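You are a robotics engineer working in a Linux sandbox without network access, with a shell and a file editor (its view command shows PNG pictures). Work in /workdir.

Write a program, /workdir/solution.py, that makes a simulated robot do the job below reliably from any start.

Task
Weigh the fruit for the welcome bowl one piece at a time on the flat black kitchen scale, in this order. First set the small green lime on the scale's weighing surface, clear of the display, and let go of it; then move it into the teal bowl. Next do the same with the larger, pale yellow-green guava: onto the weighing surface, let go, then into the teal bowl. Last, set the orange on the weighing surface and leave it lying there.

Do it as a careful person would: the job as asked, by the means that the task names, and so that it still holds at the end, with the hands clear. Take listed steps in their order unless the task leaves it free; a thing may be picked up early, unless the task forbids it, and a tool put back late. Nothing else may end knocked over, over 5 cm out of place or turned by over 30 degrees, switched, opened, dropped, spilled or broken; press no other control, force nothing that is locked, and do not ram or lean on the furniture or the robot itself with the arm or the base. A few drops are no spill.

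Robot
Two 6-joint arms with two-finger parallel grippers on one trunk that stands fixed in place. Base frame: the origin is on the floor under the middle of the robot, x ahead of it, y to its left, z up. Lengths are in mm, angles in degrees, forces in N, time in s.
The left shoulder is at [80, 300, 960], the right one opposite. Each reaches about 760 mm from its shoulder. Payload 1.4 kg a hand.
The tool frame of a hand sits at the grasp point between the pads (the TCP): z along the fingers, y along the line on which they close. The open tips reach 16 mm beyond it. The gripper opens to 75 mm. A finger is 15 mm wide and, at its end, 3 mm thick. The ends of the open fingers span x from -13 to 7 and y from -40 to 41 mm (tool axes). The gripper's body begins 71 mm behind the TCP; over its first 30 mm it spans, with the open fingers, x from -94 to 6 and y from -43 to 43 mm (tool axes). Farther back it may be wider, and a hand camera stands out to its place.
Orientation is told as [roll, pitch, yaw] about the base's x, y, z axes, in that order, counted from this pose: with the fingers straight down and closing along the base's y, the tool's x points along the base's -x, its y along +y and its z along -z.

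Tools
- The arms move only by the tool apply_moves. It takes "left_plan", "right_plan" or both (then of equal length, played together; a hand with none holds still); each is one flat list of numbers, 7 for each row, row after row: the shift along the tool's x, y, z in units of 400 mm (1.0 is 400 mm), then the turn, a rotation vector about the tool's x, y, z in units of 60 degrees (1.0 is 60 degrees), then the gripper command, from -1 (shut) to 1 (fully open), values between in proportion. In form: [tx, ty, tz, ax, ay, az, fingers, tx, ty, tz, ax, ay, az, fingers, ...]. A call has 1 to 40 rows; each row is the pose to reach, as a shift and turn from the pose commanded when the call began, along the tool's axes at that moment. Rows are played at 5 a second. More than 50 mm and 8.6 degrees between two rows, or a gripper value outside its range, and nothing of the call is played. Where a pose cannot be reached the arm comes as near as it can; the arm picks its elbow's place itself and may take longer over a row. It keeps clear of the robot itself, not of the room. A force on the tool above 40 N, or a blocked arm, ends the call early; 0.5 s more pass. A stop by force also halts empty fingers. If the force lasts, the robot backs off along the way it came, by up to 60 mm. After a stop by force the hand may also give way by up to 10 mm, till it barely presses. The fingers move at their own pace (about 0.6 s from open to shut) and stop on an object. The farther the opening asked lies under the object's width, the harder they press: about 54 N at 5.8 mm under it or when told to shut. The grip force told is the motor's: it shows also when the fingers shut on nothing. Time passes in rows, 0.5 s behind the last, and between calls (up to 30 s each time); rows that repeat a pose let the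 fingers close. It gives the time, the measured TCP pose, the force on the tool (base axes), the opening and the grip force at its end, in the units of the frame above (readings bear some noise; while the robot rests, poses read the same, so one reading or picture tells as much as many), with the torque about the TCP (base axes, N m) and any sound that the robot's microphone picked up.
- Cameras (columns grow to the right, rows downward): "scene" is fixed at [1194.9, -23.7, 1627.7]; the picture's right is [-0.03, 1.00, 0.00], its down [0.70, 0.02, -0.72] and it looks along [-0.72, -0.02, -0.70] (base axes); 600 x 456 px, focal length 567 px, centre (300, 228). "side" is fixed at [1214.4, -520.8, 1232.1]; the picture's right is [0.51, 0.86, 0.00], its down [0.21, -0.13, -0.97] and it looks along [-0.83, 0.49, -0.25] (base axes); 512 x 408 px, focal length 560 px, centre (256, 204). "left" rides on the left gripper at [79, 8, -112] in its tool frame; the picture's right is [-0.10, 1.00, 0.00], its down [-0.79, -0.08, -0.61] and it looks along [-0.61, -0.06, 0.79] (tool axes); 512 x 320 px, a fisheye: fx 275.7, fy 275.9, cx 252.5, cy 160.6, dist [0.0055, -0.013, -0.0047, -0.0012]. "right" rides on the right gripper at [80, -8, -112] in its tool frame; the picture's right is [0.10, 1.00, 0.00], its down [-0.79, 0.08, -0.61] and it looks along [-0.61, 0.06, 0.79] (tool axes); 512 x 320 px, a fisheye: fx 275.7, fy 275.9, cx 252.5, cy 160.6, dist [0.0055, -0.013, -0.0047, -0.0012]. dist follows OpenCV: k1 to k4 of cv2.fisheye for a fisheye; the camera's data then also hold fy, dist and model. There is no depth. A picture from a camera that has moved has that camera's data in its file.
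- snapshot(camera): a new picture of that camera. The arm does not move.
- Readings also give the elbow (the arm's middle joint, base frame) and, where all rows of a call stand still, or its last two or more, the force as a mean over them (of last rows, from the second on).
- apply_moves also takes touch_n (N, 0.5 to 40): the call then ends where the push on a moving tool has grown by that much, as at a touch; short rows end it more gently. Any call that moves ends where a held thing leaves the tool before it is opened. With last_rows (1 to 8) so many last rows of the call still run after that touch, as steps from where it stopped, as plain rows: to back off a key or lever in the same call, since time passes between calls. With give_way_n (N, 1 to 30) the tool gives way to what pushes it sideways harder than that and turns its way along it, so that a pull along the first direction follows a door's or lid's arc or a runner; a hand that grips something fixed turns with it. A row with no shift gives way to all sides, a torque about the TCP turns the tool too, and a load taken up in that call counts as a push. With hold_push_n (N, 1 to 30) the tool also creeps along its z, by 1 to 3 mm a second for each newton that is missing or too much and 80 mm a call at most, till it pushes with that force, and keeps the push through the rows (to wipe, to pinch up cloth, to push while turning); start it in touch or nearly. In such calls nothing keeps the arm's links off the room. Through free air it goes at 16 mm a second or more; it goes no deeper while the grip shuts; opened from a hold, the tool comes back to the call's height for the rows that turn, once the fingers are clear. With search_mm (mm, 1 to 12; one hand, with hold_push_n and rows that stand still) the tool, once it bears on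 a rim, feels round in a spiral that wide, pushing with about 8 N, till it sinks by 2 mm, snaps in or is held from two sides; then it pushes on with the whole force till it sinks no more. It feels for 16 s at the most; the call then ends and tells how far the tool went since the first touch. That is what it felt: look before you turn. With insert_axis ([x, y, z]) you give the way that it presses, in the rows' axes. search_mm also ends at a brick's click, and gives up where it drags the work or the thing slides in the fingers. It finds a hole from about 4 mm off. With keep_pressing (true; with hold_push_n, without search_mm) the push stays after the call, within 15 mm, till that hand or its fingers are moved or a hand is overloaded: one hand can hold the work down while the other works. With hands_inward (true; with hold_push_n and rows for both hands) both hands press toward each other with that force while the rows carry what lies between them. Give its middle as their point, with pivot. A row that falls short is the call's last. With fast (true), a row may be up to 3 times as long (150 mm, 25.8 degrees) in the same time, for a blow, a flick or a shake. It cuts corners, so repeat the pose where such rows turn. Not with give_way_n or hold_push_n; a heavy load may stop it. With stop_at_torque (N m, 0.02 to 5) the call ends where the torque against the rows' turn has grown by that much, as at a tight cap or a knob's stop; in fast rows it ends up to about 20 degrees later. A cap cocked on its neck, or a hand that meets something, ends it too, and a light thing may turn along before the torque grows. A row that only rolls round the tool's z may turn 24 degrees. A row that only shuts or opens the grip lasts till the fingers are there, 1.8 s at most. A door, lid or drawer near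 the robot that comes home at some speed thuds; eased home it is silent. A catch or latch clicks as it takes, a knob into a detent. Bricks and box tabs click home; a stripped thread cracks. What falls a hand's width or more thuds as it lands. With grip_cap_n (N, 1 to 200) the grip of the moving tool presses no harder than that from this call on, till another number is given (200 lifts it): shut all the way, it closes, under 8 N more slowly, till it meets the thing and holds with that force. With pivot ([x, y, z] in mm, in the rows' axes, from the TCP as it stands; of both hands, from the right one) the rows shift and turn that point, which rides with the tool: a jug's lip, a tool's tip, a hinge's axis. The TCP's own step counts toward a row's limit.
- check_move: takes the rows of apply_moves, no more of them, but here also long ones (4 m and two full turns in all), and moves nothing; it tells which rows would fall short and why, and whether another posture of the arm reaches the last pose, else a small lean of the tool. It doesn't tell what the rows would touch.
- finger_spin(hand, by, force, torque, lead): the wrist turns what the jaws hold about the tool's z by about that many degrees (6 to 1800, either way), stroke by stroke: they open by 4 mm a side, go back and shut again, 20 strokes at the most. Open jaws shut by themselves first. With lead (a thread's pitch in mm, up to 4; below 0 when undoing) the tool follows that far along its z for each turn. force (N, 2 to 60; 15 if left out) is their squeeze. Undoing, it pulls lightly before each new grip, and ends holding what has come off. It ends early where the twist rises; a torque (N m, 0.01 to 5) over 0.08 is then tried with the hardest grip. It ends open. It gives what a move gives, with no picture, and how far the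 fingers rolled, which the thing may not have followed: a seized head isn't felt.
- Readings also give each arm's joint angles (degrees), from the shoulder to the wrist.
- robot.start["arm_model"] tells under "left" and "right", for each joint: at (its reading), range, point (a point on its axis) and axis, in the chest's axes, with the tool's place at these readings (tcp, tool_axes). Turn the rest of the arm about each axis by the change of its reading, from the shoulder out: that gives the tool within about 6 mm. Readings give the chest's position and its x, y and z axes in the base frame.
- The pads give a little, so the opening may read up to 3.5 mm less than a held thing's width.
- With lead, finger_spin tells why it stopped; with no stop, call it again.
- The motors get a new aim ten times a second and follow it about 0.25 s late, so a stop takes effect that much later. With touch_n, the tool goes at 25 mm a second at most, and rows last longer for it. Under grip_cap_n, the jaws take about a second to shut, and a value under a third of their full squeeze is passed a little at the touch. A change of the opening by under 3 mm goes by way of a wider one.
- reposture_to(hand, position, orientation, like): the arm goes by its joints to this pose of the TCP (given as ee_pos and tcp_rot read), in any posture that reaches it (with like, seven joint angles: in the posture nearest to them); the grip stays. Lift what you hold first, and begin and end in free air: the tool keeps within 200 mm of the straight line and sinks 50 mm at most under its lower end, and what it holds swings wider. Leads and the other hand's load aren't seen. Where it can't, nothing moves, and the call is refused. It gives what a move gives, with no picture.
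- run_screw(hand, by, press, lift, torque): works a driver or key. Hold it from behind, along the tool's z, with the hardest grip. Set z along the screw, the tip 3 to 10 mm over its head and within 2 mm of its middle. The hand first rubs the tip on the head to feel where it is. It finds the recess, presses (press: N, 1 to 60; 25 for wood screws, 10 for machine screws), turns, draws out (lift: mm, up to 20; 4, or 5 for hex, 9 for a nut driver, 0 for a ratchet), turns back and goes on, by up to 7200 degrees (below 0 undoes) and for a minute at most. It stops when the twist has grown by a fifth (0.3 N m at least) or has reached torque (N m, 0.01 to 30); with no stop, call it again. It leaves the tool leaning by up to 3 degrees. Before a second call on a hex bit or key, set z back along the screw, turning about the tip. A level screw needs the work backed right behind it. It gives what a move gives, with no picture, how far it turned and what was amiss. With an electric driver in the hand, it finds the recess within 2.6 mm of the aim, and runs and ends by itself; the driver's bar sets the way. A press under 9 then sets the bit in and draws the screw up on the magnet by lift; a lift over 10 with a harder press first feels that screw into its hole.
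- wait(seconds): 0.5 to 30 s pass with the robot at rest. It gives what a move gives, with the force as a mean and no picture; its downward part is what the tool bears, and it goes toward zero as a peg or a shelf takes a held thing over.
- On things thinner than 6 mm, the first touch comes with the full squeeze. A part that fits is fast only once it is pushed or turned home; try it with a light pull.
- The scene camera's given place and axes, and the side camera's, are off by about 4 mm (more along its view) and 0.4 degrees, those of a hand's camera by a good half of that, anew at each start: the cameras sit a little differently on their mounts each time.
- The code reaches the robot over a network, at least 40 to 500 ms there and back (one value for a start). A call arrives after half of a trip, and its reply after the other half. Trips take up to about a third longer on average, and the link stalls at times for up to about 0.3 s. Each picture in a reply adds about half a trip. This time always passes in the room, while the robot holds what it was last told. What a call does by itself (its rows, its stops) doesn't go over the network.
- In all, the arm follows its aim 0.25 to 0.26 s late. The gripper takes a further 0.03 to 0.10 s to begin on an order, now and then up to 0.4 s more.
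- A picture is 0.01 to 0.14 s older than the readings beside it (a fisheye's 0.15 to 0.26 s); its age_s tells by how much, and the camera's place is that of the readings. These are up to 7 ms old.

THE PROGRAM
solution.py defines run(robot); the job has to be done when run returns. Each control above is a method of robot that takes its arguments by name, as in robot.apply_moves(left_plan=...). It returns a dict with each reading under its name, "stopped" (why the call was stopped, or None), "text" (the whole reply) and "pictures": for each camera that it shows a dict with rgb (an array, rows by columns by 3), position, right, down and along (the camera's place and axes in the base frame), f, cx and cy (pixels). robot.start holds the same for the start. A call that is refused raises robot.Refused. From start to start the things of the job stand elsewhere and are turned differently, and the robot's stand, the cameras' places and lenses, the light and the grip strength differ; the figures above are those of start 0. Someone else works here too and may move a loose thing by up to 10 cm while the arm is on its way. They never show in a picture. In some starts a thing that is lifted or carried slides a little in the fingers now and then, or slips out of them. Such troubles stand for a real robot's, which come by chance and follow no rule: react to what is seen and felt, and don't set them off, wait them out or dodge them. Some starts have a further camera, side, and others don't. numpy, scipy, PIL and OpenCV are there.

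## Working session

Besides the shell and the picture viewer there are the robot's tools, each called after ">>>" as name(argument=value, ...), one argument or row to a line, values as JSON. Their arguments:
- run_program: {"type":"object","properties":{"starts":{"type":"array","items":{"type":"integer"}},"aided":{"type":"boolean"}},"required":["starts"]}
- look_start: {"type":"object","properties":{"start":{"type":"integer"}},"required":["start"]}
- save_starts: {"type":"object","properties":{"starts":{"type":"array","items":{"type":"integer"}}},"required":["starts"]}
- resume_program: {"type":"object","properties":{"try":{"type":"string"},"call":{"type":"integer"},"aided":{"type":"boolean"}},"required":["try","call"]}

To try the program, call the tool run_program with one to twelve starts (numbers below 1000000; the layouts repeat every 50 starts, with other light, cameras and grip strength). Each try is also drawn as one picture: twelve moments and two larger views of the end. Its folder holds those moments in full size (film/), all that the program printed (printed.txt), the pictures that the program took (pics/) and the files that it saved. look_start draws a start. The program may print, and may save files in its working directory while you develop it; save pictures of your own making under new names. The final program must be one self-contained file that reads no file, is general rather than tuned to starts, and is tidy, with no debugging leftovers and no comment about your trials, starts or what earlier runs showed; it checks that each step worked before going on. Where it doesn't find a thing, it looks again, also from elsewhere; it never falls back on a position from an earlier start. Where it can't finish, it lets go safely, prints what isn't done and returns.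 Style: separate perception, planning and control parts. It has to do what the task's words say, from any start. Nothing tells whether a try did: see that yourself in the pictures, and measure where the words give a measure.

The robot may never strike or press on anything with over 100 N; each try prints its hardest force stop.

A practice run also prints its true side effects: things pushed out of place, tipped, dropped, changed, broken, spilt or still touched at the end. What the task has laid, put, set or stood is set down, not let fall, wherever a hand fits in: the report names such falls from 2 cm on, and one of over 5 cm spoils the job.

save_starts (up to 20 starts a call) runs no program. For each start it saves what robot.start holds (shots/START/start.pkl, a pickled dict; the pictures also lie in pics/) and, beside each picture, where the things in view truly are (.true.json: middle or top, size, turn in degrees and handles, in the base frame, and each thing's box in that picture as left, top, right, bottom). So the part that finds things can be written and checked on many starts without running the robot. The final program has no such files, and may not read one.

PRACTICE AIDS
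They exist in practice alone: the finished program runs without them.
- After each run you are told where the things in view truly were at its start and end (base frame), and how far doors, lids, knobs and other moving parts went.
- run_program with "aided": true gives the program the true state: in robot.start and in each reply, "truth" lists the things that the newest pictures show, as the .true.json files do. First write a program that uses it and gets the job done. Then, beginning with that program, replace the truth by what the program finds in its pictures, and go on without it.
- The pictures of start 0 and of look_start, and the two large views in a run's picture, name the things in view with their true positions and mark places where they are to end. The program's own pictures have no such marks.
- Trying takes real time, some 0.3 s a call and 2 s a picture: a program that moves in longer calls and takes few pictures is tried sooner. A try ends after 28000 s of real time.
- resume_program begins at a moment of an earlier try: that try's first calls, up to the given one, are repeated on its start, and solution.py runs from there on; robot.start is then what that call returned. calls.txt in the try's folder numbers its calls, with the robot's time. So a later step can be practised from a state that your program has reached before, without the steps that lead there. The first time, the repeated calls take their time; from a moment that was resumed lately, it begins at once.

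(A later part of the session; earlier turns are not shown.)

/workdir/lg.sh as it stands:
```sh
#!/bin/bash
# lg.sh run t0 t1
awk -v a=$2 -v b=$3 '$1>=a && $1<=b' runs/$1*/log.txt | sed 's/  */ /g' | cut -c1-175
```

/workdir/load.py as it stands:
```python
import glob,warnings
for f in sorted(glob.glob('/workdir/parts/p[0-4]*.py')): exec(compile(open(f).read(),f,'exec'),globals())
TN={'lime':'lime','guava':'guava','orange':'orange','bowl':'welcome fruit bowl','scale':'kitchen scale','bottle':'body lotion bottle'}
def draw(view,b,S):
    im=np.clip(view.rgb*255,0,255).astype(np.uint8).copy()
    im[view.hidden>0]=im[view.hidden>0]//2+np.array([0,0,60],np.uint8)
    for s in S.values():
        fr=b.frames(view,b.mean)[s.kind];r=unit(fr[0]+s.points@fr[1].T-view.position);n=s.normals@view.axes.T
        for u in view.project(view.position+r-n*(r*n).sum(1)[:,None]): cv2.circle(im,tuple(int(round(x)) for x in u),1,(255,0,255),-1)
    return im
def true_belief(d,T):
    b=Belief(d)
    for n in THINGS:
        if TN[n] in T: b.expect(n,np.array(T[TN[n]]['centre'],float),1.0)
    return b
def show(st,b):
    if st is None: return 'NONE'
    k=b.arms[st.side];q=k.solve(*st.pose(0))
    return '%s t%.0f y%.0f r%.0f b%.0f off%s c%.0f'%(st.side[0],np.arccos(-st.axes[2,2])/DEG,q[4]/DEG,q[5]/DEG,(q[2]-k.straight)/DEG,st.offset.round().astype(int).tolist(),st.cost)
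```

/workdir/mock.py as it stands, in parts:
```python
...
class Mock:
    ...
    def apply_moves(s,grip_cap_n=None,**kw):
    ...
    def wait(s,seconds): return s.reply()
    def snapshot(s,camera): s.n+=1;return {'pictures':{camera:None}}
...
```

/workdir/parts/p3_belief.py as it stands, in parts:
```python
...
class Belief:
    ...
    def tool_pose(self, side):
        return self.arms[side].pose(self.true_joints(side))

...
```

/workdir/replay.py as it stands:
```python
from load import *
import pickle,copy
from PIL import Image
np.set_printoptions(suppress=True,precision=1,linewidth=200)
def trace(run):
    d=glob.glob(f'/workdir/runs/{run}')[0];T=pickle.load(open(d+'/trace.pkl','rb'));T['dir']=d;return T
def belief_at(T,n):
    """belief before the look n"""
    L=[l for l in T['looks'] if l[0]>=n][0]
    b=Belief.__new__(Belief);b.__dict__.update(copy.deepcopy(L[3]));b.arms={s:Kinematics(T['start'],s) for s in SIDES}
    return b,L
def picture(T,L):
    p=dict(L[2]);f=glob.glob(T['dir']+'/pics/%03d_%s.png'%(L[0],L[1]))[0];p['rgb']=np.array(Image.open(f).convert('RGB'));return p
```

```bash
cd /workdir && cat > t2.py <<'E'
from replay import *
import sys
rows=[]
for d in sorted(glob.glob('runs/01[123]*')):
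    T=trace(d[5:]);prev=None
    for L in T['looks']:
        for s,h in L[4].items():
            if h and h['name']==sys.argv[1] and L[1]==s:
                key=tuple(h['offset'])
                if key==prev: continue
                prev=key
                b,_=belief_at(T,L[0]);tcp,axes=b.tool_pose(s)
                tr=L[5].get(sys.argv[1]);o=(np.array(tr['centre'])-tcp)@axes if tr else np.zeros(3)*np.nan
                m=[m for m in T['moves'] if m[0]<L[0] and m[1]==s]
                k=len(m)-1
                while m[k][4]: k-=1
                rows.append((m[k+1][6],'%-16s %s bel %s true %s up %s w %s F %s'%(d[5:],s[0],h['offset'],o,h['upright'],[x[6] for x in m[k:]],[x[7] for x in m[k:]])))
for r in sorted(rows): print(r[1])
E
python t2.py guava | sed 's/  */ /g'
```

```text
013_start524 r bel [-2. -0. 4.2] true [nan nan nan] up [-0.8 -0.3 -0.6] w [50.4, 50.3, 50.5] F [8.1, 8.0, 7.5]
013_start900034 r bel [-2.7 0. -1.1] true [nan nan nan] up [-0.7 -0.1 -0.7] w [49.4, 50.3, 49.6] F [1.0, 7.0, 5.5]
013_start524 r bel [-4. 0. 1.5] true [nan nan nan] up [-0.4 -0. -0.9] w [50.4, 50.4, 50.4] F [9.3, 9.8, 9.6]
012_start12 r bel [-0.7 0. 5.3] true [6.5 3.3 1. ] up [-0.8 -0.3 -0.6] w [52.3, 52.3, 52.3] F [5.2, 5.5, 5.8]
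011_start3 r bel [-6.1 0. 2.9] true [-8.5 -2.6 10.1] up [-0.8 -0.3 -0.6] w [52.5, 52.5, 52.5] F [9.3, 9.7, 9.6]
011_start4 r bel [-5.6 -0. 1.4] true [ 3.7 4.8 -3.1] up [-0.8 -0.3 -0.5] w [52.6, 52.6, 52.6] F [6.8, 7.5, 7.2]
013_start123431 r bel [-4. 0. 4.] true [nan nan nan] up [-0.8 -0.4 -0.5] w [53.0, 52.6, 52.6] F [8.0, 8.4, 6.0]
012_start10 r bel [-3.1 -0. 5.3] true [-2.9 2. 8.3] up [-0.8 -0.3 -0.6] w [52.8, 52.8, 52.8] F [6.8, 7.1, 7.5]
012_start11 r bel [-2.4 -0. 7.5] true [1.1 2.1 5.4] up [-0.7 0.4 -0.5] w [52.8, 52.8, 52.8] F [5.7, 6.3, 5.9]
011_start2 r bel [-6.4 0. 0.8] true [11.1 2.2 -5.9] up [-0.8 -0.2 -0.6] w [52.9, 52.9, 52.9] F [7.2, 7.0, 7.4]
012_start8 r bel [-1.2 0. -1.7] true [-0.8 1.4 0.9] up [-0.4 -0. -0.9] w [53.0, 53.0, 53.0] F [8.5, 7.9, 8.5]
012_start17 r bel [-3.3 0. 0.3] true [-2.6 -5.3 2. ] up [-0.4 -0. -0.9] w [53.3, 53.3, 53.3] F [10.0, 10.0, 9.9]
012_start8 r bel [-4.8 -0. -3.9] true [-5.8 -1.4 -3.2] up [-0.4 -0. -0.9] w [53.5, 53.4, 53.4] F [6.6, 6.6, 7.1]
013_start71 r bel [-2.3 0. 2.2] true [nan nan nan] up [-0.8 0.1 -0.6] w [53.4, 53.4, 53.4] F [10.5, 10.6, 10.5]
012_start20 r bel [-0.1 -0. 2.4] true [-1.5 0.2 8.2] up [-0.4 0. -0.9] w [53.5, 53.5, 53.5] F [7.4, 7.2, 7.1]
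013_start777783 r bel [-4.4 0. -3.4] true [nan nan nan] up [-0.6 -0. -0.8] w [53.5, 53.5, 53.6] F [7.8, 8.6, 7.7]
011_start9 r bel [-2.9 -0. 6.6] true [-1.5 1.1 8.5] up [-0.8 -0.4 -0.5] w [54.0, 53.6, 53.6] F [10.0, 9.6, 9.4]
012_start15 r bel [-1.9 -0. -1.2] true [-5.7 -1.1 -3.4] up [-0.6 0.1 -0.8] w [53.7, 53.7, 53.7] F [6.4, 6.3, 6.7]
013_start123431 r bel [-0.9 0. 2. ] true [nan nan nan] up [-0.4 0. -0.9] w [53.7, 53.7, 53.7] F [3.7, 4.2, 3.3]
011_start5 r bel [0.8 0. 1.7] true [5. 2.2 2.4] up [-0.4 0. -0.9] w [53.9, 53.9, 53.9] F [8.7, 8.2, 8.6]
011_start4 l bel [-6. -0. 2.8] true [-2. -0. -5.4] up [-0.4 -0. -0.9] w [54.1, 54.1, 54.1] F [6.8, 6.5, 6.7]
012_start12 l bel [2.7 0. 6.4] true [ 8.5 -5.1 1.3] up [-0.5 -0. -0.9] w [54.1, 54.1, 54.1] F [9.9, 9.2, 9.6]
012_start13 r bel [-2.8 0. -4.5] true [ 3.4 10.7 -9.1] up [-0.4 0. -0.9] w [54.1, 54.1, 54.1] F [5.6, 4.8, 5.2]
012_start19 r bel [-2.6 -0. 0.9] true [-1.7 2.6 2.2] up [-0.4 0. -0.9] w [54.2, 54.1, 54.1] F [6.9, 6.0, 6.6]
013_start1025 l bel [ 0.5 -0. 4.4] true [nan nan nan] up [-0.6 0. -0.8] w [54.1, 54.1, 54.1] F [9.1, 9.2, 9.3]
013_start71 r bel [-5.1 0. 3.2] true [nan nan nan] up [-0.4 -0. -0.9] w [54.1, 54.1, 54.1] F [8.4, 7.6, 8.1]
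013_start2076 r bel [-0.7 0. -0.7] true [nan nan nan] up [-0.7 0. -0.7] w [54.2, 54.2, 54.2] F [9.2, 9.6, 9.5]
012_start15 r bel [-0.1 0. 4. ] true [ 8.5 -0.8 -2.5] up [-0.4 0. -0.9] w [54.3, 54.3, 54.3] F [7.4, 7.8, 6.9]
013_start500032 l bel [-6.9 0. 6.1] true [nan nan nan] up [-0.5 -0. -0.9] w [54.4, 54.4, 54.4] F [9.5, 8.9, 9.1]
012_start19 r bel [-2.9 0. -1.2] true [ 0.6 -3.3 -0.3] up [-0.6 0. -0.8] w [54.4, 54.5, 54.5] F [5.1, 5.0, 5.3]
012_start14 l bel [-3. -0. -0.9] true [-2.9 0.8 -0.2] up [-0.4 -0. -0.9] w [54.6, 54.6, 54.6] F [5.5, 5.3, 4.6]
012_start16 r bel [-2.3 -0. -1.4] true [-3.3 -2. 2.5] up [-0.7 -0.1 -0.7] w [54.6, 54.6, 54.6] F [5.6, 5.3, 4.7]
013_start2076 r bel [-1.2 0. 2.2] true [nan nan nan] up [-0.4 -0. -0.9] w [54.6, 54.6, 54.6] F [6.2, 6.4, 6.2]
011_start5 r bel [-8.2 -0. 0.9] true [-6.2 -0.6 -0.7] up [-0.7 0. -0.7] w [55.2, 54.7, 54.7] F [4.0, 3.6, 3.4]
013_start1025 r bel [-1.5 0. -1.3] true [nan nan nan] up [-0.8 -0.1 -0.6] w [54.7, 54.7, 54.7] F [3.6, 4.2, 4.2]
013_start777783 r bel [-0.2 0. 4.3] true [nan nan nan] up [-0.4 0. -0.9] w [54.7, 54.7, 54.7] F [7.8, 8.2, 7.7]
012_start11 r bel [-2.2 -0. 1.4] true [ 0.9 6.4 -1.8] up [-0.4 -0. -0.9] w [54.8, 54.8, 54.8] F [4.5, 4.2, 5.4]
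012_start18 r bel [-1.7 -0. -2.3] true [ 2.8 3.7 -2.7] up [-0.4 0. -0.9] w [54.8, 54.8, 54.6] F [4.7, 4.9, 4.7]
013_start173 r bel [-6.8 0. -2.7] true [nan nan nan] up [-0.8 -0.1 -0.6] w [55.0, 54.9, 54.9] F [3.5, 3.8, 4.0]
013_start40080 r bel [-3.4 0. 1.6] true [nan nan nan] up [-0.8 -0.1 -0.6] w [54.9, 54.9, 54.9] F [3.3, 3.7, 4.1]
012_start14 r bel [-1.9 0. -1.4] true [-1.6 -0.4 1.5] up [-0.6 -0. -0.8] w [55.0, 55.0, 55.0] F [3.4, 3.2, 3.5]
013_start10029 l bel [-2.3 0. 1.7] true [nan nan nan] up [-0.4 0. -0.9] w [55.4, 55.0, 55.0] F [5.0, 4.6, 4.6]
013_start10029 r bel [-2.2 0. 1. ] true [nan nan nan] up [-0.7 0. -0.8] w [55.0, 55.0, 55.0] F [4.0, 3.8, 3.9]
013_start900034 l bel [-3.6 0. 3. ] true [nan nan nan] up [-0.4 0. -0.9] w [55.0, 55.0, 54.2] F [3.8, 3.5, 4.4]
011_start9 l bel [-1.2 -0. 3.8] true [ 0.8 -3.3 4.5] up [-0.5 -0. -0.9] w [55.2, 55.1, 55.2] F [7.8, 6.9, 7.7]
012_start13 r bel [-4.7 0. -0.9] true [ 6.3 5.1 -7. ] up [-0.8 -0.1 -0.6] w [55.1, 55.1, 55.1] F [3.9, 3.4, 3.9]
012_start16 l bel [-4.3 0. 1.8] true [-4. 0.7 3.3] up [-0.4 -0. -0.9] w [55.1, 55.1, 55.1] F [3.7, 3.9, 3.5]
012_start17 r bel [-2. -0. -1.7] true [-4.4 -6.8 1.6] up [-0.4 0. -0.9] w [55.1, 55.1, 55.1] F [3.8, 3.7, 4.2]
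013_start40080 l bel [-4.2 0. -0.5] true [nan nan nan] up [-0.4 -0. -0.9] w [55.1, 55.1, 55.1] F [4.3, 4.6, 3.8]
013_start500032 r bel [ 1.1 -0. -1.7] true [nan nan nan] up [-0.5 0. -0.9] w [55.1, 55.1, 55.1] F [4.1, 4.2, 4.4]
012_start20 r bel [-4. 0. 0.3] true [-4.6 -3. 4.7] up [-0.6 -0. -0.8] w [55.3, 55.3, 55.3] F [4.1, 4.1, 4.1]
012_start10 l bel [-4.5 0. 0.8] true [-2.5 -0.3 1.1] up [-0.4 -0. -0.9] w [55.4, 55.4, 55.4] F [7.4, 7.6, 7.2]
011_start27 r bel [-3.9 -0. 1.8] true [ 3.3 5.6 -1.9] up [-0.4 0. -0.9] w [55.7, 55.5, 55.5] F [7.4, 7.5, 7.3]
012_start18 r bel [-0.6 0. 3.3] true [ 2.4 -1. 2.8] up [-0.6 0. -0.8] w [55.5, 55.5, 55.5] F [5.0, 4.7, 4.8]
011_start3 l bel [-3.7 0. 3.7] true [-4.4 -0.2 6.5] up [-0.4 0. -0.9] w [55.7, 55.7, 55.7] F [4.2, 4.5, 3.8]
011_start2 l bel [-4. -0. 2.7] true [ 0.7 -2.8 -0.5] up [-0.4 -0. -0.9] w [55.8, 55.8, 55.8] F [5.2, 3.9, 3.8]
011_start7 r bel [-2.8 -0. 7.4] true [ 0.2 2.7 10. ] up [-0.8 -0.4 -0.5] w [55.8, 55.8, 55.8] F [7.7, 7.7, 7.6]
013_start173 r bel [-4.6 -0. 4.1] true [nan nan nan] up [-0.4 0. -0.9] w [56.0, 56.0, 55.6] F [4.0, 3.9, 4.8]
011_start7 l bel [ 3.7 -0. 3.1] true [ 9.2 -2.1 0.8] up [-0.5 0. -0.9] w [55.7, 56.1, 56.1] F [5.0, 5.3, 5.1]
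011_start27 r bel [-1.6 0. 5. ] true [1.7 4.7 1.3] up [-0.8 -0.3 -0.5] w [56.2, 56.2, 56.2] F [7.4, 7.3, 6.8]
011_start22 r bel [-7.3 0. 2.6] true [-9.8 -1.5 9. ] up [-0.7 0.3 -0.6] w [56.7, 56.8, 56.7] F [9.0, 9.0, 9.0]
011_start22 r bel [-0.4 -0. 0.3] true [-2.4 0.9 4.5] up [-0.4 0. -0.9] w [57.9, 57.9, 57.9] F [5.6, 5.1, 5.8]
```

```bash
cd /workdir && cp solution.py /workdir/keep_013.py && cat > solution.py <<'E'
def run(robot):
    def show(r,t): print(t,r['time_s'],r['right_grip_width'],r['right_gripper_force'],r['right_wrist_force'],r['right_ee_pos'],r['stopped'])
    show(robot.start,'start')
    r=robot.apply_moves(right_plan=[0,0,0,0,0,0,-1]*6,grip_cap_n=6);show(r,'shut');print(r['text'])
    for k in range(4): show(robot.wait(seconds=0.5),'wait')
    robot.snapshot(camera='right')
    show(robot.apply_moves(right_plan=[0,0,0,0,0,0,1]*3,grip_cap_n=6),'open')
E
```

```text
(no output)
```

>>> resume_program(
  try="013_start900034",
  call=57,
  aided=true,
)

```text
start 900034: the program ran to its end; ended at 122 s after 7 calls; force stops 0; side effects: none; picture: runs/014_start900034/film.png
truly, at the start (base frame, mm): lime middle [544.0, 196.0, 893.0], turned 156.0 degrees; kitchen scale pan top [500.0, -31.0, 893.0], turned 180.0 degrees; welcome fruit bowl middle [738.0, 37.0, 906.0], turned -155.0 degrees; guava middle [697.0, -175.0, 904.0], turned 22.0 degrees; orange middle [511.0, -226.0, 909.0], turned -122.0 degrees; kitchen scale tare button middle [445.0, 73.0, 894.0], slid to -0.0 (shut 0.0, open 2.0); body lotion bottle middle [620.0, 230.0, 930.0], turned 75.0 degrees; kitchen scale middle [500.0, -13.0, 884.0], turned 180.0 degrees; rose wine bottle middle [648.0, -472.0, 1036.0], turned 122.0 degrees; gift basket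 middle [700.0, 407.0, 897.0], turned 94.0 degrees; coffee bag middle [620.0, 617.0, 937.0], turned 75.0 degrees
truly, at the end (base frame, mm): lime middle [734.0, 51.0, 899.0], turned 138.0 degrees; kitchen scale pan top [500.0, -31.0, 893.0], turned -180.0 degrees; welcome fruit bowl middle [737.0, 37.0, 906.0], turned -153.0 degrees; guava middle [697.0, -175.0, 904.0], turned 23.0 degrees; orange middle [511.0, -226.0, 909.0], turned -122.0 degrees; kitchen scale middle [500.0, -13.0, 884.0], turned -180.0 degrees; kitchen scale tare button middle [445.0, 73.0, 894.0], slid to -0.0 (shut 0.0, open 2.0); chocolate bar middle [878.0, -429.0, 879.0], turned 39.0 degrees; rose wine bottle middle [648.0, -472.0, 1036.0], turned 122.0 degrees; body lotion bottle middle [620.0, 230.0, 930.0], turned 75.0 degrees; chocolate bar middle [900.0, -451.0, 887.0], turned 33.0 degrees; gadget top drawer middle [651.0, -4.0, 590.0], slid to 0.0 (shut 0.0, open 425.0); rose wine bottle middle [690.0, -552.0, 1036.0], turned 102.0 degrees; wrapped aloe gift soap middle [795.0, 227.0, 885.0], turned 160.0 degrees; gift basket middle [700.0, 407.0, 897.0], turned 94.0 degrees; bottle drawer middle [665.0, -519.0, 640.0], slid to 0.0 (shut 0.0, open 425.0)
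truly, parts that move: kitchen scale tare button slides from 0 (shut) to 2 (open) mm: -0 at the start, -0 to -0 on the way, -0 at the end; gadget top drawer slides from 0 (shut) to 425 (open) mm: 0 at the start, 0 to 0 on the way, 0 at the end; bowl drawer slides from 0 (shut) to 425 (open) mm: 0 at the start, 0 to 0 on the way, 0 at the end; bottle drawer slides from 0 (shut) to 425 (open) mm: 0 at the start, 0 to 0 on the way, 0 at the end
start 111.3 75.2 0.1 [-10.0, -1.3, -0.2] [698.6, -173.7, 908.3] None
shut 115.9 52.0 7.9 [2.4, 0.2, 1.1] [699.1, -173.0, 907.4] None
time_s: 115.9
left_ee_pos: [309.7, 302.0, 995.4]
left_tcp_rot: [-0.7, -0.6, 0.6]
left_wrist_force: [-0.2, -0.9, 2.3]
left_mean force: [-0.38, -0.52, 1.17]
left_moment: [-0.01, 0.04, 0.0]
left_grip_width: 51.2
left_gripper_force: 0.1
left_joint angles: [-0.9, 4.2, 0.0, 96.7, 78.6, 89.3, -0.2]
left_elbow: [101.7, 301.7, 1221.1]
right_ee_pos: [699.1, -173.0, 907.4]
right_tcp_rot: [-9.6, -49.6, 43.1]
right_wrist_force: [2.4, 0.2, 1.1]
right_mean force: [-5.2, -0.95, -0.1]
right_moment: [-0.01, 0.09, 0.01]
right_grip_width: 52.0
right_gripper_force: 7.9
right_joint angles: [8.4, 59.9, 0.0, 43.0, 29.1, 73.2, -22.7]
right_elbow: [306.7, -263.5, 1094.8]
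right joints allow a turn about the tool's z of: [140.0, -90.0]
chest position: [0.0, -0.1, 960.0]
chest axes: [[1.0, 0.0, 0.0], [0.0, 1.0, 0.0], [0.0, 0.0, 1.0]]
wait 117.0 52.0 7.8 [2.1, -0.2, 0.2] [699.1, -173.0, 907.3] None
wait 118.1 52.0 8.1 [1.5, -0.8, 1.1] [699.1, -173.0, 907.3] None
wait 119.5 52.0 8.5 [2.2, -0.2, 1.5] [699.1, -173.0, 907.3] None
wait 120.6 52.0 7.9 [2.5, 0.2, 1.1] [699.1, -173.0, 907.3] None
open 122.3 74.7 0.0 [-0.9, -0.1, 0.8] [699.1, -173.0, 907.2] None
```

```bash
cd /workdir && cat > solution.py <<'E'
def run(robot):
    def mv(f,n,cap,jig=0.0):
        return robot.apply_moves(right_plan=[0,0,0,0,0,jig,f]*n,grip_cap_n=cap)
    def s(r,t0): return '%.1f:%.1f/%.1f'%(r['time_s']-t0,r['right_grip_width'],r['right_gripper_force'])
    for cap in (6,3,6,3,4.5,2):
        for jig in (0,0.002):
            t0=mv(0.85,2,cap)['time_s'];out=[]
            for k in range(6): out.append(s(mv(-1,1,cap,jig*(-1)**k),t0))
            print('cap',cap,'jig',jig,' '.join(out))
    for cap in (6,6,4):
        t0=mv(0.85,2,cap)['time_s'];out=[]
        for w in (59,55.8,52.6,49.4,0,0): out.append('%g>'%w+s(mv(2*w/75-1,1,cap),t0))
        print('steps',cap,' '.join(out))
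    mv(1,3,6)
E
```

```text
(no output)
```

>>> resume_program(
  try="013_start900034",
  call=57,
)

```text
start 900034: the program ran to its end; ended at 229 s after 106 calls; force stops 0; side effects: gift guava broken; picture: runs/015_start900034/film.png
truly, at the start (base frame, mm): lime middle [544.0, 196.0, 893.0], turned 156.0 degrees; kitchen scale pan top [500.0, -31.0, 893.0], turned 180.0 degrees; welcome fruit bowl middle [738.0, 37.0, 906.0], turned -155.0 degrees; guava middle [697.0, -175.0, 904.0], turned 22.0 degrees; orange middle [511.0, -226.0, 909.0], turned -122.0 degrees; kitchen scale tare button middle [445.0, 73.0, 894.0], slid to -0.0 (shut 0.0, open 2.0); body lotion bottle middle [620.0, 230.0, 930.0], turned 75.0 degrees; kitchen scale middle [500.0, -13.0, 884.0], turned 180.0 degrees; rose wine bottle middle [648.0, -472.0, 1036.0], turned 122.0 degrees; gift basket middle [700.0, 407.0, 897.0], turned 94.0 degrees; coffee bag middle [620.0, 617.0, 937.0], turned 75.0 degrees
truly, at the end (base frame, mm): lime middle [734.0, 51.0, 899.0], turned 138.0 degrees; kitchen scale pan top [500.0, -31.0, 893.0], turned -180.0 degrees; welcome fruit bowl middle [737.0, 37.0, 906.0], turned -153.0 degrees; guava middle [692.0, -178.0, 903.0], turned 24.0 degrees; orange middle [511.0, -226.0, 909.0], turned -122.0 degrees; kitchen scale middle [500.0, -13.0, 884.0], turned -180.0 degrees; kitchen scale tare button middle [445.0, 73.0, 894.0], slid to -0.0 (shut 0.0, open 2.0); chocolate bar middle [878.0, -429.0, 879.0], turned 39.0 degrees; rose wine bottle middle [648.0, -472.0, 1036.0], turned 122.0 degrees; body lotion bottle middle [620.0, 230.0, 930.0], turned 75.0 degrees; chocolate bar middle [900.0, -451.0, 887.0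], turned 33.0 degrees; gadget top drawer middle [651.0, -4.0, 590.0], slid to 0.0 (shut 0.0, open 425.0); rose wine bottle middle [690.0, -552.0, 1036.0], turned 102.0 degrees; wrapped aloe gift soap middle [795.0, 227.0, 885.0], turned 160.0 degrees; gift basket middle [700.0, 407.0, 897.0], turned 94.0 degrees; bottle drawer middle [665.0, -519.0, 640.0], slid to 0.0 (shut 0.0, open 425.0)
truly, parts that move: kitchen scale tare button slides from 0 (shut) to 2 (open) mm: -0 at the start, -0 to -0 on the way, -0 at the end; gadget top drawer slides from 0 (shut) to 425 (open) mm: 0 at the start, 0 to 0 on the way, 0 at the end; bottle drawer slides from 0 (shut) to 425 (open) mm: 0 at the start, 0 to 0 on the way, 0 at the end
cap 6 jig 0 1.6:54.1/5.6 2.5:54.1/5.4 3.3:54.4/5.1 4.2:54.4/5.9 5.0:54.4/5.6 5.9:54.4/5.1
cap 6 jig 0.002 1.4:55.1/3.7 2.3:52.6/10.0 3.1:52.7/10.2 4.0:52.7/9.9 4.8:52.7/10.0 5.7:52.7/10.4
cap 3 jig 0 1.8:55.1/3.0 2.6:55.1/2.7 3.5:55.1/2.3 4.3:55.1/3.0 5.2:55.1/2.6 6.1:55.1/1.9
cap 3 jig 0.002 0.9:59.3/0.0 1.7:54.0/3.5 2.6:54.0/4.5 3.4:54.0/4.2 4.3:54.0/4.4 5.1:54.0/4.7
cap 6 jig 0 1.9:54.4/3.3 2.7:54.4/3.3 3.6:54.4/3.7 4.4:54.4/3.5 5.3:54.4/4.2 6.1:54.4/3.8
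cap 6 jig 0.002 1.5:54.1/4.3 2.3:54.0/3.6 3.1:54.0/3.5 4.0:54.0/3.3 4.9:54.0/3.5 5.7:54.0/3.9
cap 3 jig 0 1.8:54.8/2.9 2.7:54.8/2.9 3.5:54.8/2.5 4.4:54.8/2.4 5.2:54.8/3.0 6.1:54.7/2.5
cap 3 jig 0.002 1.3:55.2/7.2 2.2:54.5/3.3 3.1:54.5/3.2 3.9:54.5/3.7 4.8:54.5/3.5 5.6:54.5/3.3
cap 4.5 jig 0 1.9:54.2/3.6 2.7:54.2/3.7 3.6:54.2/4.3 4.4:54.2/4.0 5.3:54.2/4.0 6.1:54.2/3.6
cap 4.5 jig 0.002 1.3:54.5/5.5 2.3:54.0/3.3 3.2:54.0/3.3 4.1:54.0/3.5 4.9:54.0/4.3 5.7:54.0/3.4
cap 2 jig 0 1.9:54.8/2.4 2.8:54.8/2.7 3.6:54.8/2.8 4.5:54.8/2.2 5.4:54.8/2.4 6.2:54.8/3.1
cap 2 jig 0.002 1.4:55.6/3.4 2.3:55.2/1.9 3.1:55.2/2.3 4.0:55.2/1.7 4.9:55.2/1.7 5.7:55.2/2.3
steps 6 59>1.2:59.4/0.0 55.8>2.6:55.1/1.8 52.6>4.1:54.5/3.4 49.4>4.9:54.5/4.0 0>5.8:54.5/4.1 0>6.6:54.5/4.5
steps 6 59>2.0:58.1/0.1 55.8>3.4:55.9/0.2 52.6>4.8:52.0/1.8 49.4>6.4:50.4/5.5 0>7.4:50.4/5.5 0>8.3:50.4/5.8
steps 4 59>1.3:59.4/0.2 55.8>2.6:56.3/0.0 52.6>4.0:52.5/0.5 49.4>5.6:49.2/0.1 0>6.6:46.0/4.5 0>7.5:46.0/4.8
```

```bash
cd /workdir && cat > solution.py <<'E'
def run(robot):
    def mv(f,n,cap,jig=0.0):
        return robot.apply_moves(right_plan=[0,0,0,0,0,jig,f]*n,grip_cap_n=cap)
    def s(r): 
        g=[o for o in r.get('truth',[]) if 'guava' in o['name']]
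        return '%.1f/%.1f %s'%(r['right_grip_width'],r['right_gripper_force'],g and {k:v for k,v in g[0].items() if k not in('name','size','foot_top_z','box')})+' '.join(l for l in r['text'].split('\n') if not l.startswith(('left','right','time','chest')))
    robot.snapshot(camera='right')
    for cap in (3,5,7,9,11,13):
        mv(-1,3,cap);print(cap,s(mv(-1,2,cap)))
    robot.snapshot(camera='right')
    print(s(mv(1,3,6)))
E
```

```text
(no output)
```

>>> resume_program(
  try="013_start900034",
  call=57,
  aided=true,
)

```text
start 900034: the program ran to its end; ended at 129 s after 15 calls; force stops 0; side effects: none; picture: runs/016_start900034/film.png
truly, at the start (base frame, mm): lime middle [544.0, 196.0, 893.0], turned 156.0 degrees; kitchen scale pan top [500.0, -31.0, 893.0], turned 180.0 degrees; welcome fruit bowl middle [738.0, 37.0, 906.0], turned -155.0 degrees; guava middle [697.0, -175.0, 904.0], turned 22.0 degrees; orange middle [511.0, -226.0, 909.0], turned -122.0 degrees; kitchen scale tare button middle [445.0, 73.0, 894.0], slid to -0.0 (shut 0.0, open 2.0); body lotion bottle middle [620.0, 230.0, 930.0], turned 75.0 degrees; kitchen scale middle [500.0, -13.0, 884.0], turned 180.0 degrees; rose wine bottle middle [648.0, -472.0, 1036.0], turned 122.0 degrees; gift basket middle [700.0, 407.0, 897.0], turned 94.0 degrees; coffee bag middle [620.0, 617.0, 937.0], turned 75.0 degrees
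truly, at the end (base frame, mm): lime middle [734.0, 51.0, 899.0], turned 138.0 degrees; kitchen scale pan top [500.0, -31.0, 893.0], turned -180.0 degrees; welcome fruit bowl middle [737.0, 37.0, 906.0], turned -153.0 degrees; guava middle [697.0, -175.0, 904.0], turned 22.0 degrees; orange middle [511.0, -226.0, 909.0], turned -122.0 degrees; kitchen scale middle [500.0, -13.0, 884.0], turned -180.0 degrees; kitchen scale tare button middle [445.0, 73.0, 894.0], slid to -0.0 (shut 0.0, open 2.0); chocolate bar middle [878.0, -429.0, 879.0], turned 39.0 degrees; rose wine bottle middle [648.0, -472.0, 1036.0], turned 122.0 degrees; body lotion bottle middle [620.0, 230.0, 930.0], turned 75.0 degrees; chocolate bar middle [900.0, -451.0, 887.0], turned 33.0 degrees; gadget top drawer middle [651.0, -4.0, 590.0], slid to 0.0 (shut 0.0, open 425.0); rose wine bottle middle [690.0, -552.0, 1036.0], turned 102.0 degrees; wrapped aloe gift soap middle [795.0, 227.0, 885.0], turned 160.0 degrees; gift basket middle [700.0, 407.0, 897.0], turned 94.0 degrees; bottle drawer middle [665.0, -519.0, 640.0], slid to 0.0 (shut 0.0, open 425.0)
truly, parts that move: kitchen scale tare button slides from 0 (shut) to 2 (open) mm: -0 at the start, -0 to -0 on the way, -0 at the end; gadget top drawer slides from 0 (shut) to 425 (open) mm: 0 at the start, 0 to 0 on the way, 0 at the end; bottle drawer slides from 0 (shut) to 425 (open) mm: 0 at the start, 0 to 0 on the way, 0 at the end
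3 55.0/2.7 {'centre': [697.0, -175.0, 904.0], 'yaw': 22.0, 'tilt': 0}
5 55.0/3.7 {'centre': [697.0, -175.0, 904.0], 'yaw': 22.0, 'tilt': 0}
7 54.1/5.1 {'centre': [697.0, -175.0, 904.0], 'yaw': 22.0, 'tilt': 0}
9 54.1/5.4 {'centre': [697.0, -175.0, 904.0], 'yaw': 22.0, 'tilt': 0}
11 53.3/7.1 {'centre': [697.0, -175.0, 904.0], 'yaw': 22.0, 'tilt': 0}
13 53.1/8.4 {'centre': [697.0, -175.0, 904.0], 'yaw': 22.0, 'tilt': 0}
75.4/0.1 {'centre': [697.0, -175.0, 904.0], 'yaw': 22.0, 'tilt': 0}
```

```bash
cd /workdir && cat > solution.py <<'E'
def run(robot):
    def mv(f,n,cap,jig=0.0):
        return robot.apply_moves(right_plan=[0,0,0,0,0,jig,f]*n,grip_cap_n=cap)
    def s(r): return '%.1f/%.1f'%(r['right_grip_width'],r['right_gripper_force'])
    def g(r): return [o['centre'] for o in r.get('truth',[]) if 'guava' in o['name']],r['right_ee_pos']
    robot.snapshot(camera='right')
    for k in range(14):
        out=[s(mv(2*53/75-1,2,2.5)),s(mv(-1,2,2.5))]
        r=mv(-1,2,9);print(' '.join(out),s(r),g(r),r['time_s'])
        if k in (0,13): robot.snapshot(camera='right')
        mv(1,2,9)
E
```

```text
(no output)
```

>>> resume_program(
  try="013_start900034",
  call=57,
  aided=true,
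)

```text
start 900034: the program ran to its end; ended at 202 s after 59 calls; force stops 0; side effects: none; picture: runs/017_start900034/film.png
truly, at the start (base frame, mm): lime middle [544.0, 196.0, 893.0], turned 156.0 degrees; kitchen scale pan top [500.0, -31.0, 893.0], turned 180.0 degrees; welcome fruit bowl middle [738.0, 37.0, 906.0], turned -155.0 degrees; guava middle [697.0, -175.0, 904.0], turned 22.0 degrees; orange middle [511.0, -226.0, 909.0], turned -122.0 degrees; kitchen scale tare button middle [445.0, 73.0, 894.0], slid to -0.0 (shut 0.0, open 2.0); body lotion bottle middle [620.0, 230.0, 930.0], turned 75.0 degrees; kitchen scale middle [500.0, -13.0, 884.0], turned 180.0 degrees; rose wine bottle middle [648.0, -472.0, 1036.0], turned 122.0 degrees; gift basket middle [700.0, 407.0, 897.0], turned 94.0 degrees; coffee bag middle [620.0, 617.0, 937.0], turned 75.0 degrees
truly, at the end (base frame, mm): lime middle [734.0, 51.0, 899.0], turned 138.0 degrees; kitchen scale pan top [500.0, -31.0, 893.0], turned -180.0 degrees; welcome fruit bowl middle [737.0, 37.0, 906.0], turned -153.0 degrees; guava middle [696.0, -177.0, 904.0], turned 25.0 degrees; orange middle [511.0, -226.0, 909.0], turned -122.0 degrees; kitchen scale middle [500.0, -13.0, 884.0], turned -180.0 degrees; kitchen scale tare button middle [445.0, 73.0, 894.0], slid to -0.0 (shut 0.0, open 2.0); chocolate bar middle [878.0, -429.0, 879.0], turned 39.0 degrees; rose wine bottle middle [648.0, -472.0, 1036.0], turned 122.0 degrees; body lotion bottle middle [620.0, 230.0, 930.0], turned 75.0 degrees; chocolate bar middle [900.0, -451.0, 887.0], turned 33.0 degrees; gadget top drawer middle [651.0, -4.0, 590.0], slid to 0.0 (shut 0.0, open 425.0); rose wine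 bottle middle [690.0, -552.0, 1036.0], turned 102.0 degrees; wrapped aloe gift soap middle [795.0, 227.0, 885.0], turned 160.0 degrees; gift basket middle [700.0, 407.0, 897.0], turned 94.0 degrees; bottle drawer middle [665.0, -519.0, 640.0], slid to 0.0 (shut 0.0, open 425.0)
truly, parts that move: kitchen scale tare button slides from 0 (shut) to 2 (open) mm: -0 at the start, -0 to -0 on the way, -0 at the end; gadget top drawer slides from 0 (shut) to 425 (open) mm: 0 at the start, 0 to 0 on the way, 0 at the end; bottle drawer slides from 0 (shut) to 425 (open) mm: 0 at the start, 0 to 0 on the way, 0 at the end
55.0/3.3 55.0/2.7 53.2/8.9 ([[697.0, -175.0, 904.0]], [698.9, -173.1, 907.2]) 117.5
54.8/3.1 54.8/3.7 53.0/9.8 ([[698.0, -176.0, 904.0]], [699.4, -173.8, 908.2]) 124.9
53.4/7.4 53.2/5.7 53.1/5.8 ([[698.0, -175.0, 904.0]], [699.6, -174.1, 907.9]) 131.0
54.6/3.4 54.6/3.2 52.7/8.9 ([[698.0, -175.0, 904.0]], [699.4, -174.1, 907.0]) 137.1
54.6/2.9 54.6/2.8 53.6/5.6 ([[697.0, -176.0, 904.0]], [698.8, -174.3, 907.8]) 142.9
52.8/6.3 52.8/5.9 52.8/5.8 ([[697.0, -175.0, 904.0]], [699.3, -174.6, 907.5]) 149.5
54.3/2.9 54.3/2.2 52.3/8.1 ([[697.0, -176.0, 904.0]], [699.5, -174.9, 907.3]) 156.0
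54.5/2.9 54.5/2.2 52.4/9.0 ([[698.0, -176.0, 904.0]], [700.4, -174.8, 909.2]) 162.0
54.6/2.5 54.6/2.2 52.2/8.8 ([[696.0, -176.0, 904.0]], [697.4, -175.3, 906.3]) 168.1
54.2/2.3 54.2/2.0 52.3/8.0 ([[696.0, -176.0, 904.0]], [697.6, -175.4, 906.5]) 175.2
54.3/2.5 54.3/2.2 52.3/7.9 ([[696.0, -176.0, 904.0]], [697.8, -175.5, 906.5]) 181.3
54.3/2.6 54.3/2.6 52.5/8.1 ([[696.0, -176.0, 904.0]], [698.3, -175.2, 906.7]) 187.5
54.5/2.6 54.5/2.5 52.2/9.0 ([[696.0, -176.0, 904.0]], [698.4, -175.7, 906.7]) 194.7
54.3/2.6 54.3/2.6 52.6/8.8 ([[696.0, -176.0, 904.0]], [698.5, -175.5, 906.7]) 200.8
```

```bash
cd /workdir && cp keep_013.py solution.py; ./lg.sh 013_start500032 128 300 | grep -v -E "reached|find|look scene" | sed -E 's/ lag \[[^]]*\]//; s/ (bottle|orange|lime)\*?\[[^]]*\]//g' | cut -c1-150
```

```text
 129.3 #72 look right scale*[547,31] bowl*[746,31] guava*[547,14]
 131.5 #74 look right scale*[547,31] bowl*[746,32] guava*[547,14]
 131.5 rests on scale [547.1 14. 921.8]
 131.5 ==== TRANSFER guava bowl
 131.5 == pick guava bowl
 131.5 stance left at [547. 14. 921.9] tilt30 yaw-0 roll-0 bend28 off[-0.1 0. 2.8] way[-0.4 0.3 0.9] c0
 139.5 #76 moved 387 miss [ 1.1 -0.4 -1.7] w74.1 
 143.4 #77 moved 331 miss [-1. -3.1 23. ] w50.9 
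 143.4 #78 look left scale*[547,31] bowl*[746,31] guava*[547,14]
 143.4 STANCE left at [546.9 14.3 921.7] tilt30 yaw-0 roll-0 bend28 off[-0.1 0. 2.8] way[-0.4 0.3 0.9] c0
 146.2 #79 moved 39 miss [ 6. -3.9 26.9] w74.6 
 147.8 #80 moved 28 miss [ 2.3 -2.3 32.9] w74.6 
 149.6 #81 moved 33 miss [ 3.4 -0.9 35.6] w74.6 
 149.6 #82 look left scale*[547,31] bowl*[746,31] guava[547,14]
 149.6 SETBACK the guava isn't before the hand
 149.6 == recover
 152.2 #83 moved 52 miss [-14.1 11.4 -43. ] w74.6 
 152.2 == pick guava bowl
 152.2 stance left at [546.8 14.5 921.8] tilt30 yaw-0 roll-1 bend28 off[-0. 0. 3.9] way[-0.4 0.2 0.9] c0
 156.7 #85 moved 19 miss [ 5.9 -0.5 23.8] w74.6 
 156.7 #86 look left scale*[547,31] bowl*[746,31] guava*[547,15]
 156.7 STANCE left at [546.8 14.6 921.8] tilt30 yaw-0 roll-1 bend28 off[-0. 0. 3.9] way[-0.4 0.2 0.9] c0
 159.5 #87 moved 42 miss [12.6 -9.2 31.6] w74.6 
 161.3 #88 moved 35 miss [ 5.2 -3.9 40.4] w74.6 
 163.1 #89 moved 41 miss [ 3.7 -2.7 30.8] w74.6 
 163.1 #90 look left scale*[547,31] bowl*[746,31] guava*[547,15]
 165.3 #91 moved 32 miss [ 4.6 -1.4 34.3] w74.6 
 167.1 #92 moved 35 miss [ 3.6 -2.8 37.2] w74.6 
 168.9 #93 moved 38 miss [ 3.5 -1.1 33.2] w74.6 
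 168.9 #94 look left scale*[547,31] bowl*[746,32] guava*[547,15]
 171.4 #95 moved 34 miss [ 3.9 -2.9 36.1] w74.6 
 173.2 #96 moved 36 miss [ 3.3 -1.3 33.2] w74.6 
 175.0 #97 moved 33 miss [ 2.2 -1.2 32.2] w74.6 
 175.0 #98 look left scale*[547,31] bowl*[746,32] guava*[547,15]
 177.2 #99 moved 32 miss [ 4. -2.1 36.5] w74.6 
 179.0 #100 moved 37 miss [ 3.7 -2.7 36.3] w74.6 
 180.8 #101 moved 37 miss [ 5.2 -2.1 36.7] w74.6 
 180.8 #102 look left scale*[547,31] bowl*[746,32] guava[547,15]
 180.8 SETBACK the guava isn't before the hand
 180.8 == recover
 183.6 #103 moved 52 miss [-14.3 10.1 -44.7] w74.6 
 183.6 == pick guava bowl
 183.6 stance left at [546.7 14.9 921.7] tilt30 yaw0 roll0 bend28 off[0.2 0. 7.6] way[-0.4 0.3 0.9] c0
 188.2 #105 moved 17 miss [ 5.5 -2.7 23.2] w74.6 
 188.2 #106 look left scale*[547,31] bowl*[746,32] guava*[547,15]
 188.2 STANCE left at [546.7 14.9 921.7] tilt30 yaw0 roll0 bend28 off[0.2 0. 7.6] way[-0.4 0.3 0.9] c0
 191.1 #107 moved 43 miss [13.2 -9. 32.7] w74.6 
 192.9 #108 moved 36 miss [ 3.5 -2.8 36.5] w74.6 
 194.7 #109 moved 37 miss [ 3. -2.5 36.9] w74.6 
 194.7 #110 look left scale*[547,31] bowl*[746,32] guava*[547,15]
 197.2 #111 moved 38 miss [ 3.1 -1.1 29. ] w74.6 
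 198.8 #112 moved 29 miss [ 3.8 -1.8 32. ] w74.6 
 200.6 #113 moved 32 miss [ 4.2 -3.1 40.7] w74.6 
 200.6 #114 look left scale*[547,31] bowl*[746,32] guava*[547,15]
 203.3 #115 moved 41 miss [ 3. -1.1 35.2] w74.6 
 205.1 #116 moved 35 miss [ 3.3 -1.9 35.3] w74.6 
 206.9 #117 moved 36 miss [ 3.9 -2.4 36.5] w74.6 
 206.9 #118 look left scale*[547,32] bowl*[746,32] guava*[547,15]
 209.3 #119 moved 37 miss [ 3.4 -2.1 37. ] w74.6 
 211.1 #120 moved 37 miss [ 2.6 -1.6 33.4] w74.6 
 212.9 #121 moved 33 miss [ 4.2 -1.9 39.7] w74.6 
 212.9 #122 look left scale*[547,32] bowl*[746,32] guava*[547,15]
 215.1 #123 moved 26 miss [ 3.7 -1.4 16.3] w74.6 
 216.5 #124 moved 17 miss [ 3. -1.1 17.2] w74.8 
 216.5 SETBACK the fingers didn't get round the guava
 216.5 == recover
 218.5 #125 moved 52 miss [-11.8 6.4 -30.9] w74.9 
 218.5 == pick guava bowl
 218.5 stance left at [546.8 15.1 921.6] tilt30 yaw-0 roll-0 bend28 off[0.4 0. 4.9] way[-0.4 0.3 0.9] c0
 223.0 #127 moved 44 miss [ 3.8 -2.1 44.3] w74.9 
 223.0 #128 look left scale*[547,31] bowl*[746,32] guava*[547,15]
 225.7 #129 moved 47 miss [ 3.7 -3.1 46.3] w74.9 
 225.7 #130 look left scale*[547,31] bowl*[746,31] guava*[547,15]
 227.9 #131 moved 45 miss [ 4.3 -3. 43.4] w74.9 
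 227.9 #132 look left scale*[547,31] bowl*[746,31] guava*[547,15]
 230.3 #133 moved 44 miss [ 4.3 -0.7 42.9] w74.9 
 230.3 #134 look left scale*[547,31] bowl*[746,31] guava*[547,15]
 230.3 SETBACK the guava doesn't stay in place
 230.3 == recover
 233.6 #135 moved 55 miss [-10.7 9.9 -53.1] w74.9 
 233.6 == pick guava bowl
 233.6 stance left at [546.8 15. 921.6] tilt29 yaw-0 roll-0 bend28 off[-1.5 0. 3.7] way[-0.4 0.2 0.9] c0
 237.7 #137 moved 62 miss [ 5.1 -1.6 23.9] w74.9 
 237.7 #138 look left scale*[547,31] bowl*[746,31] guava*[547,15]
 237.7 STANCE left at [546.8 15. 921.6] tilt29 yaw-0 roll-0 bend28 off[-1.5 0. 3.7] way[-0.4 0.2 0.9] c0
 240.4 #139 moved 42 miss [ 12.7 -10.4 31.5] w74.9 
 242.2 #140 moved 36 miss [ 5.1 -3.5 36.9] w74.9 
 244.0 #141 moved 37 miss [ 3.1 -3.4 36.8] w74.9 
 244.0 #142 look left scale*[547,31] bowl*[746,31] guava[547,15]
 244.0 SETBACK the guava isn't before the hand
 244.0 == recover
 246.6 #143 moved 52 miss [-13.5 9.5 -40.4] w74.9 
 246.6 == pick guava bowl
 246.6 stance left at [546.8 15. 921.6] tilt30 yaw0 roll0 bend28 off[0.4 0. 4.4] way[-0.4 0.3 0.9] c0
 250.4 #145 moved 15 miss [ 4.2 -2. 22.7] w74.9 
 250.4 #146 look left scale*[547,31] bowl*[746,31] guava*[547,15]
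 250.4 STANCE left at [546.8 15. 921.6] tilt30 yaw0 roll0 bend28 off[0.4 0. 4.4] way[-0.4 0.3 0.9] c0
 252.8 #147 moved 42 miss [13.3 -8.1 31.7] w74.9 
 254.6 #148 moved 35 miss [ 5.3 -1.4 39.6] w74.9 
 256.4 #149 moved 40 miss [ 3.8 -2.6 35.8] w74.9 
 256.4 #150 look left scale*[547,31] bowl*[746,31] guava*[547,15]
 259.2 #151 moved 37 miss [ 3.7 -2.1 34.5] w74.9 
 261.0 #152 moved 35 miss [ 4.2 -1.7 37.2] w74.9 
 262.8 #153 moved 38 miss [ 3.3 -3. 37. ] w74.9 
 262.8 #154 look left scale*[547,31] bowl*[746,31] guava[547,15]
 262.8 SETBACK the guava isn't before the hand
 262.8 == recover
 265.3 #155 moved 52 miss [-13.7 7.9 -45. ] w74.9 
 265.3 == pick guava bowl
 265.3 stance left at [546.9 15. 921.6] tilt29 yaw0 roll0 bend28 off[-1.8 0. 4.7] way[-0.4 0.2 0.9] c0
 270.5 #157 moved 18 miss [ 6.3 -2.1 24.4] w74.9 
 270.5 #158 look left scale*[547,31] bowl*[746,31] guava*[547,15]
 270.5 STANCE left at [546.9 15. 921.6] tilt29 yaw0 roll0 bend28 off[-1.8 0. 4.7] way[-0.4 0.2 0.9] c0
 273.0 #159 moved 42 miss [15.2 -8.8 33.3] w74.9 
 274.8 #160 moved 38 miss [ 4.2 -2. 35.5] w74.9 
 276.6 #161 moved 36 miss [ 3.1 -2.8 36.2] w74.9 
 276.6 #162 look left scale*[547,31] bowl*[746,31] guava*[547,15]
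 279.1 #163 moved 37 miss [ 4.2 -2.3 37.1] w74.9 
 280.9 #164 moved 37 miss [ 3.3 -2.1 35.3] w74.9 
 282.7 #165 moved 36 miss [ 3.6 -2.4 35. ] w74.9 
 282.7 #166 look left scale*[547,31] bowl*[746,31] guava*[547,15]
 285.4 #167 moved 37 miss [ 4.1 -1.6 37.1] w74.9 
 287.2 #168 moved 37 miss [ 3.3 -2.4 36.1] w74.9 
 289.0 #169 moved 36 miss [ 5. -2. 37.3] w74.9 
 289.0 #170 look left scale*[547,32] bowl*[746,31] guava*[547,15]
 291.6 #171 moved 36 miss [ 2.3 -2.4 31.8] w74.9 
 293.2 #172 moved 32 miss [ 3.6 -1.8 36.5] w74.9 
 295.0 #173 moved 37 miss [ 3.9 -1.4 35.5] w74.9 
 295.0 #174 look left scale*[547,32] bowl*[746,31] guava*[547,15]
 297.0 #175 text: stopped in row 3 (left hand): the force on the tool passed its limit at 40 N (the readings are from after the stop); the commanded p
 297.0 SETBACK stopped in row 3 (left hand): the force on the tool passed its limit at 40 N (the readings are from after the stop); the commanded pose
 297.0 == recover
 299.0 #176 moved 52 miss [13.9 -7.6 19.7] w74.9 
 299.8 == pick guava bowl
 299.8 stance left at [546.9 15. 921.6] tilt29 yaw-0 roll0 bend28 off[-2.1 0. 5.7] way[-0.4 0.2 0.9] c0
```

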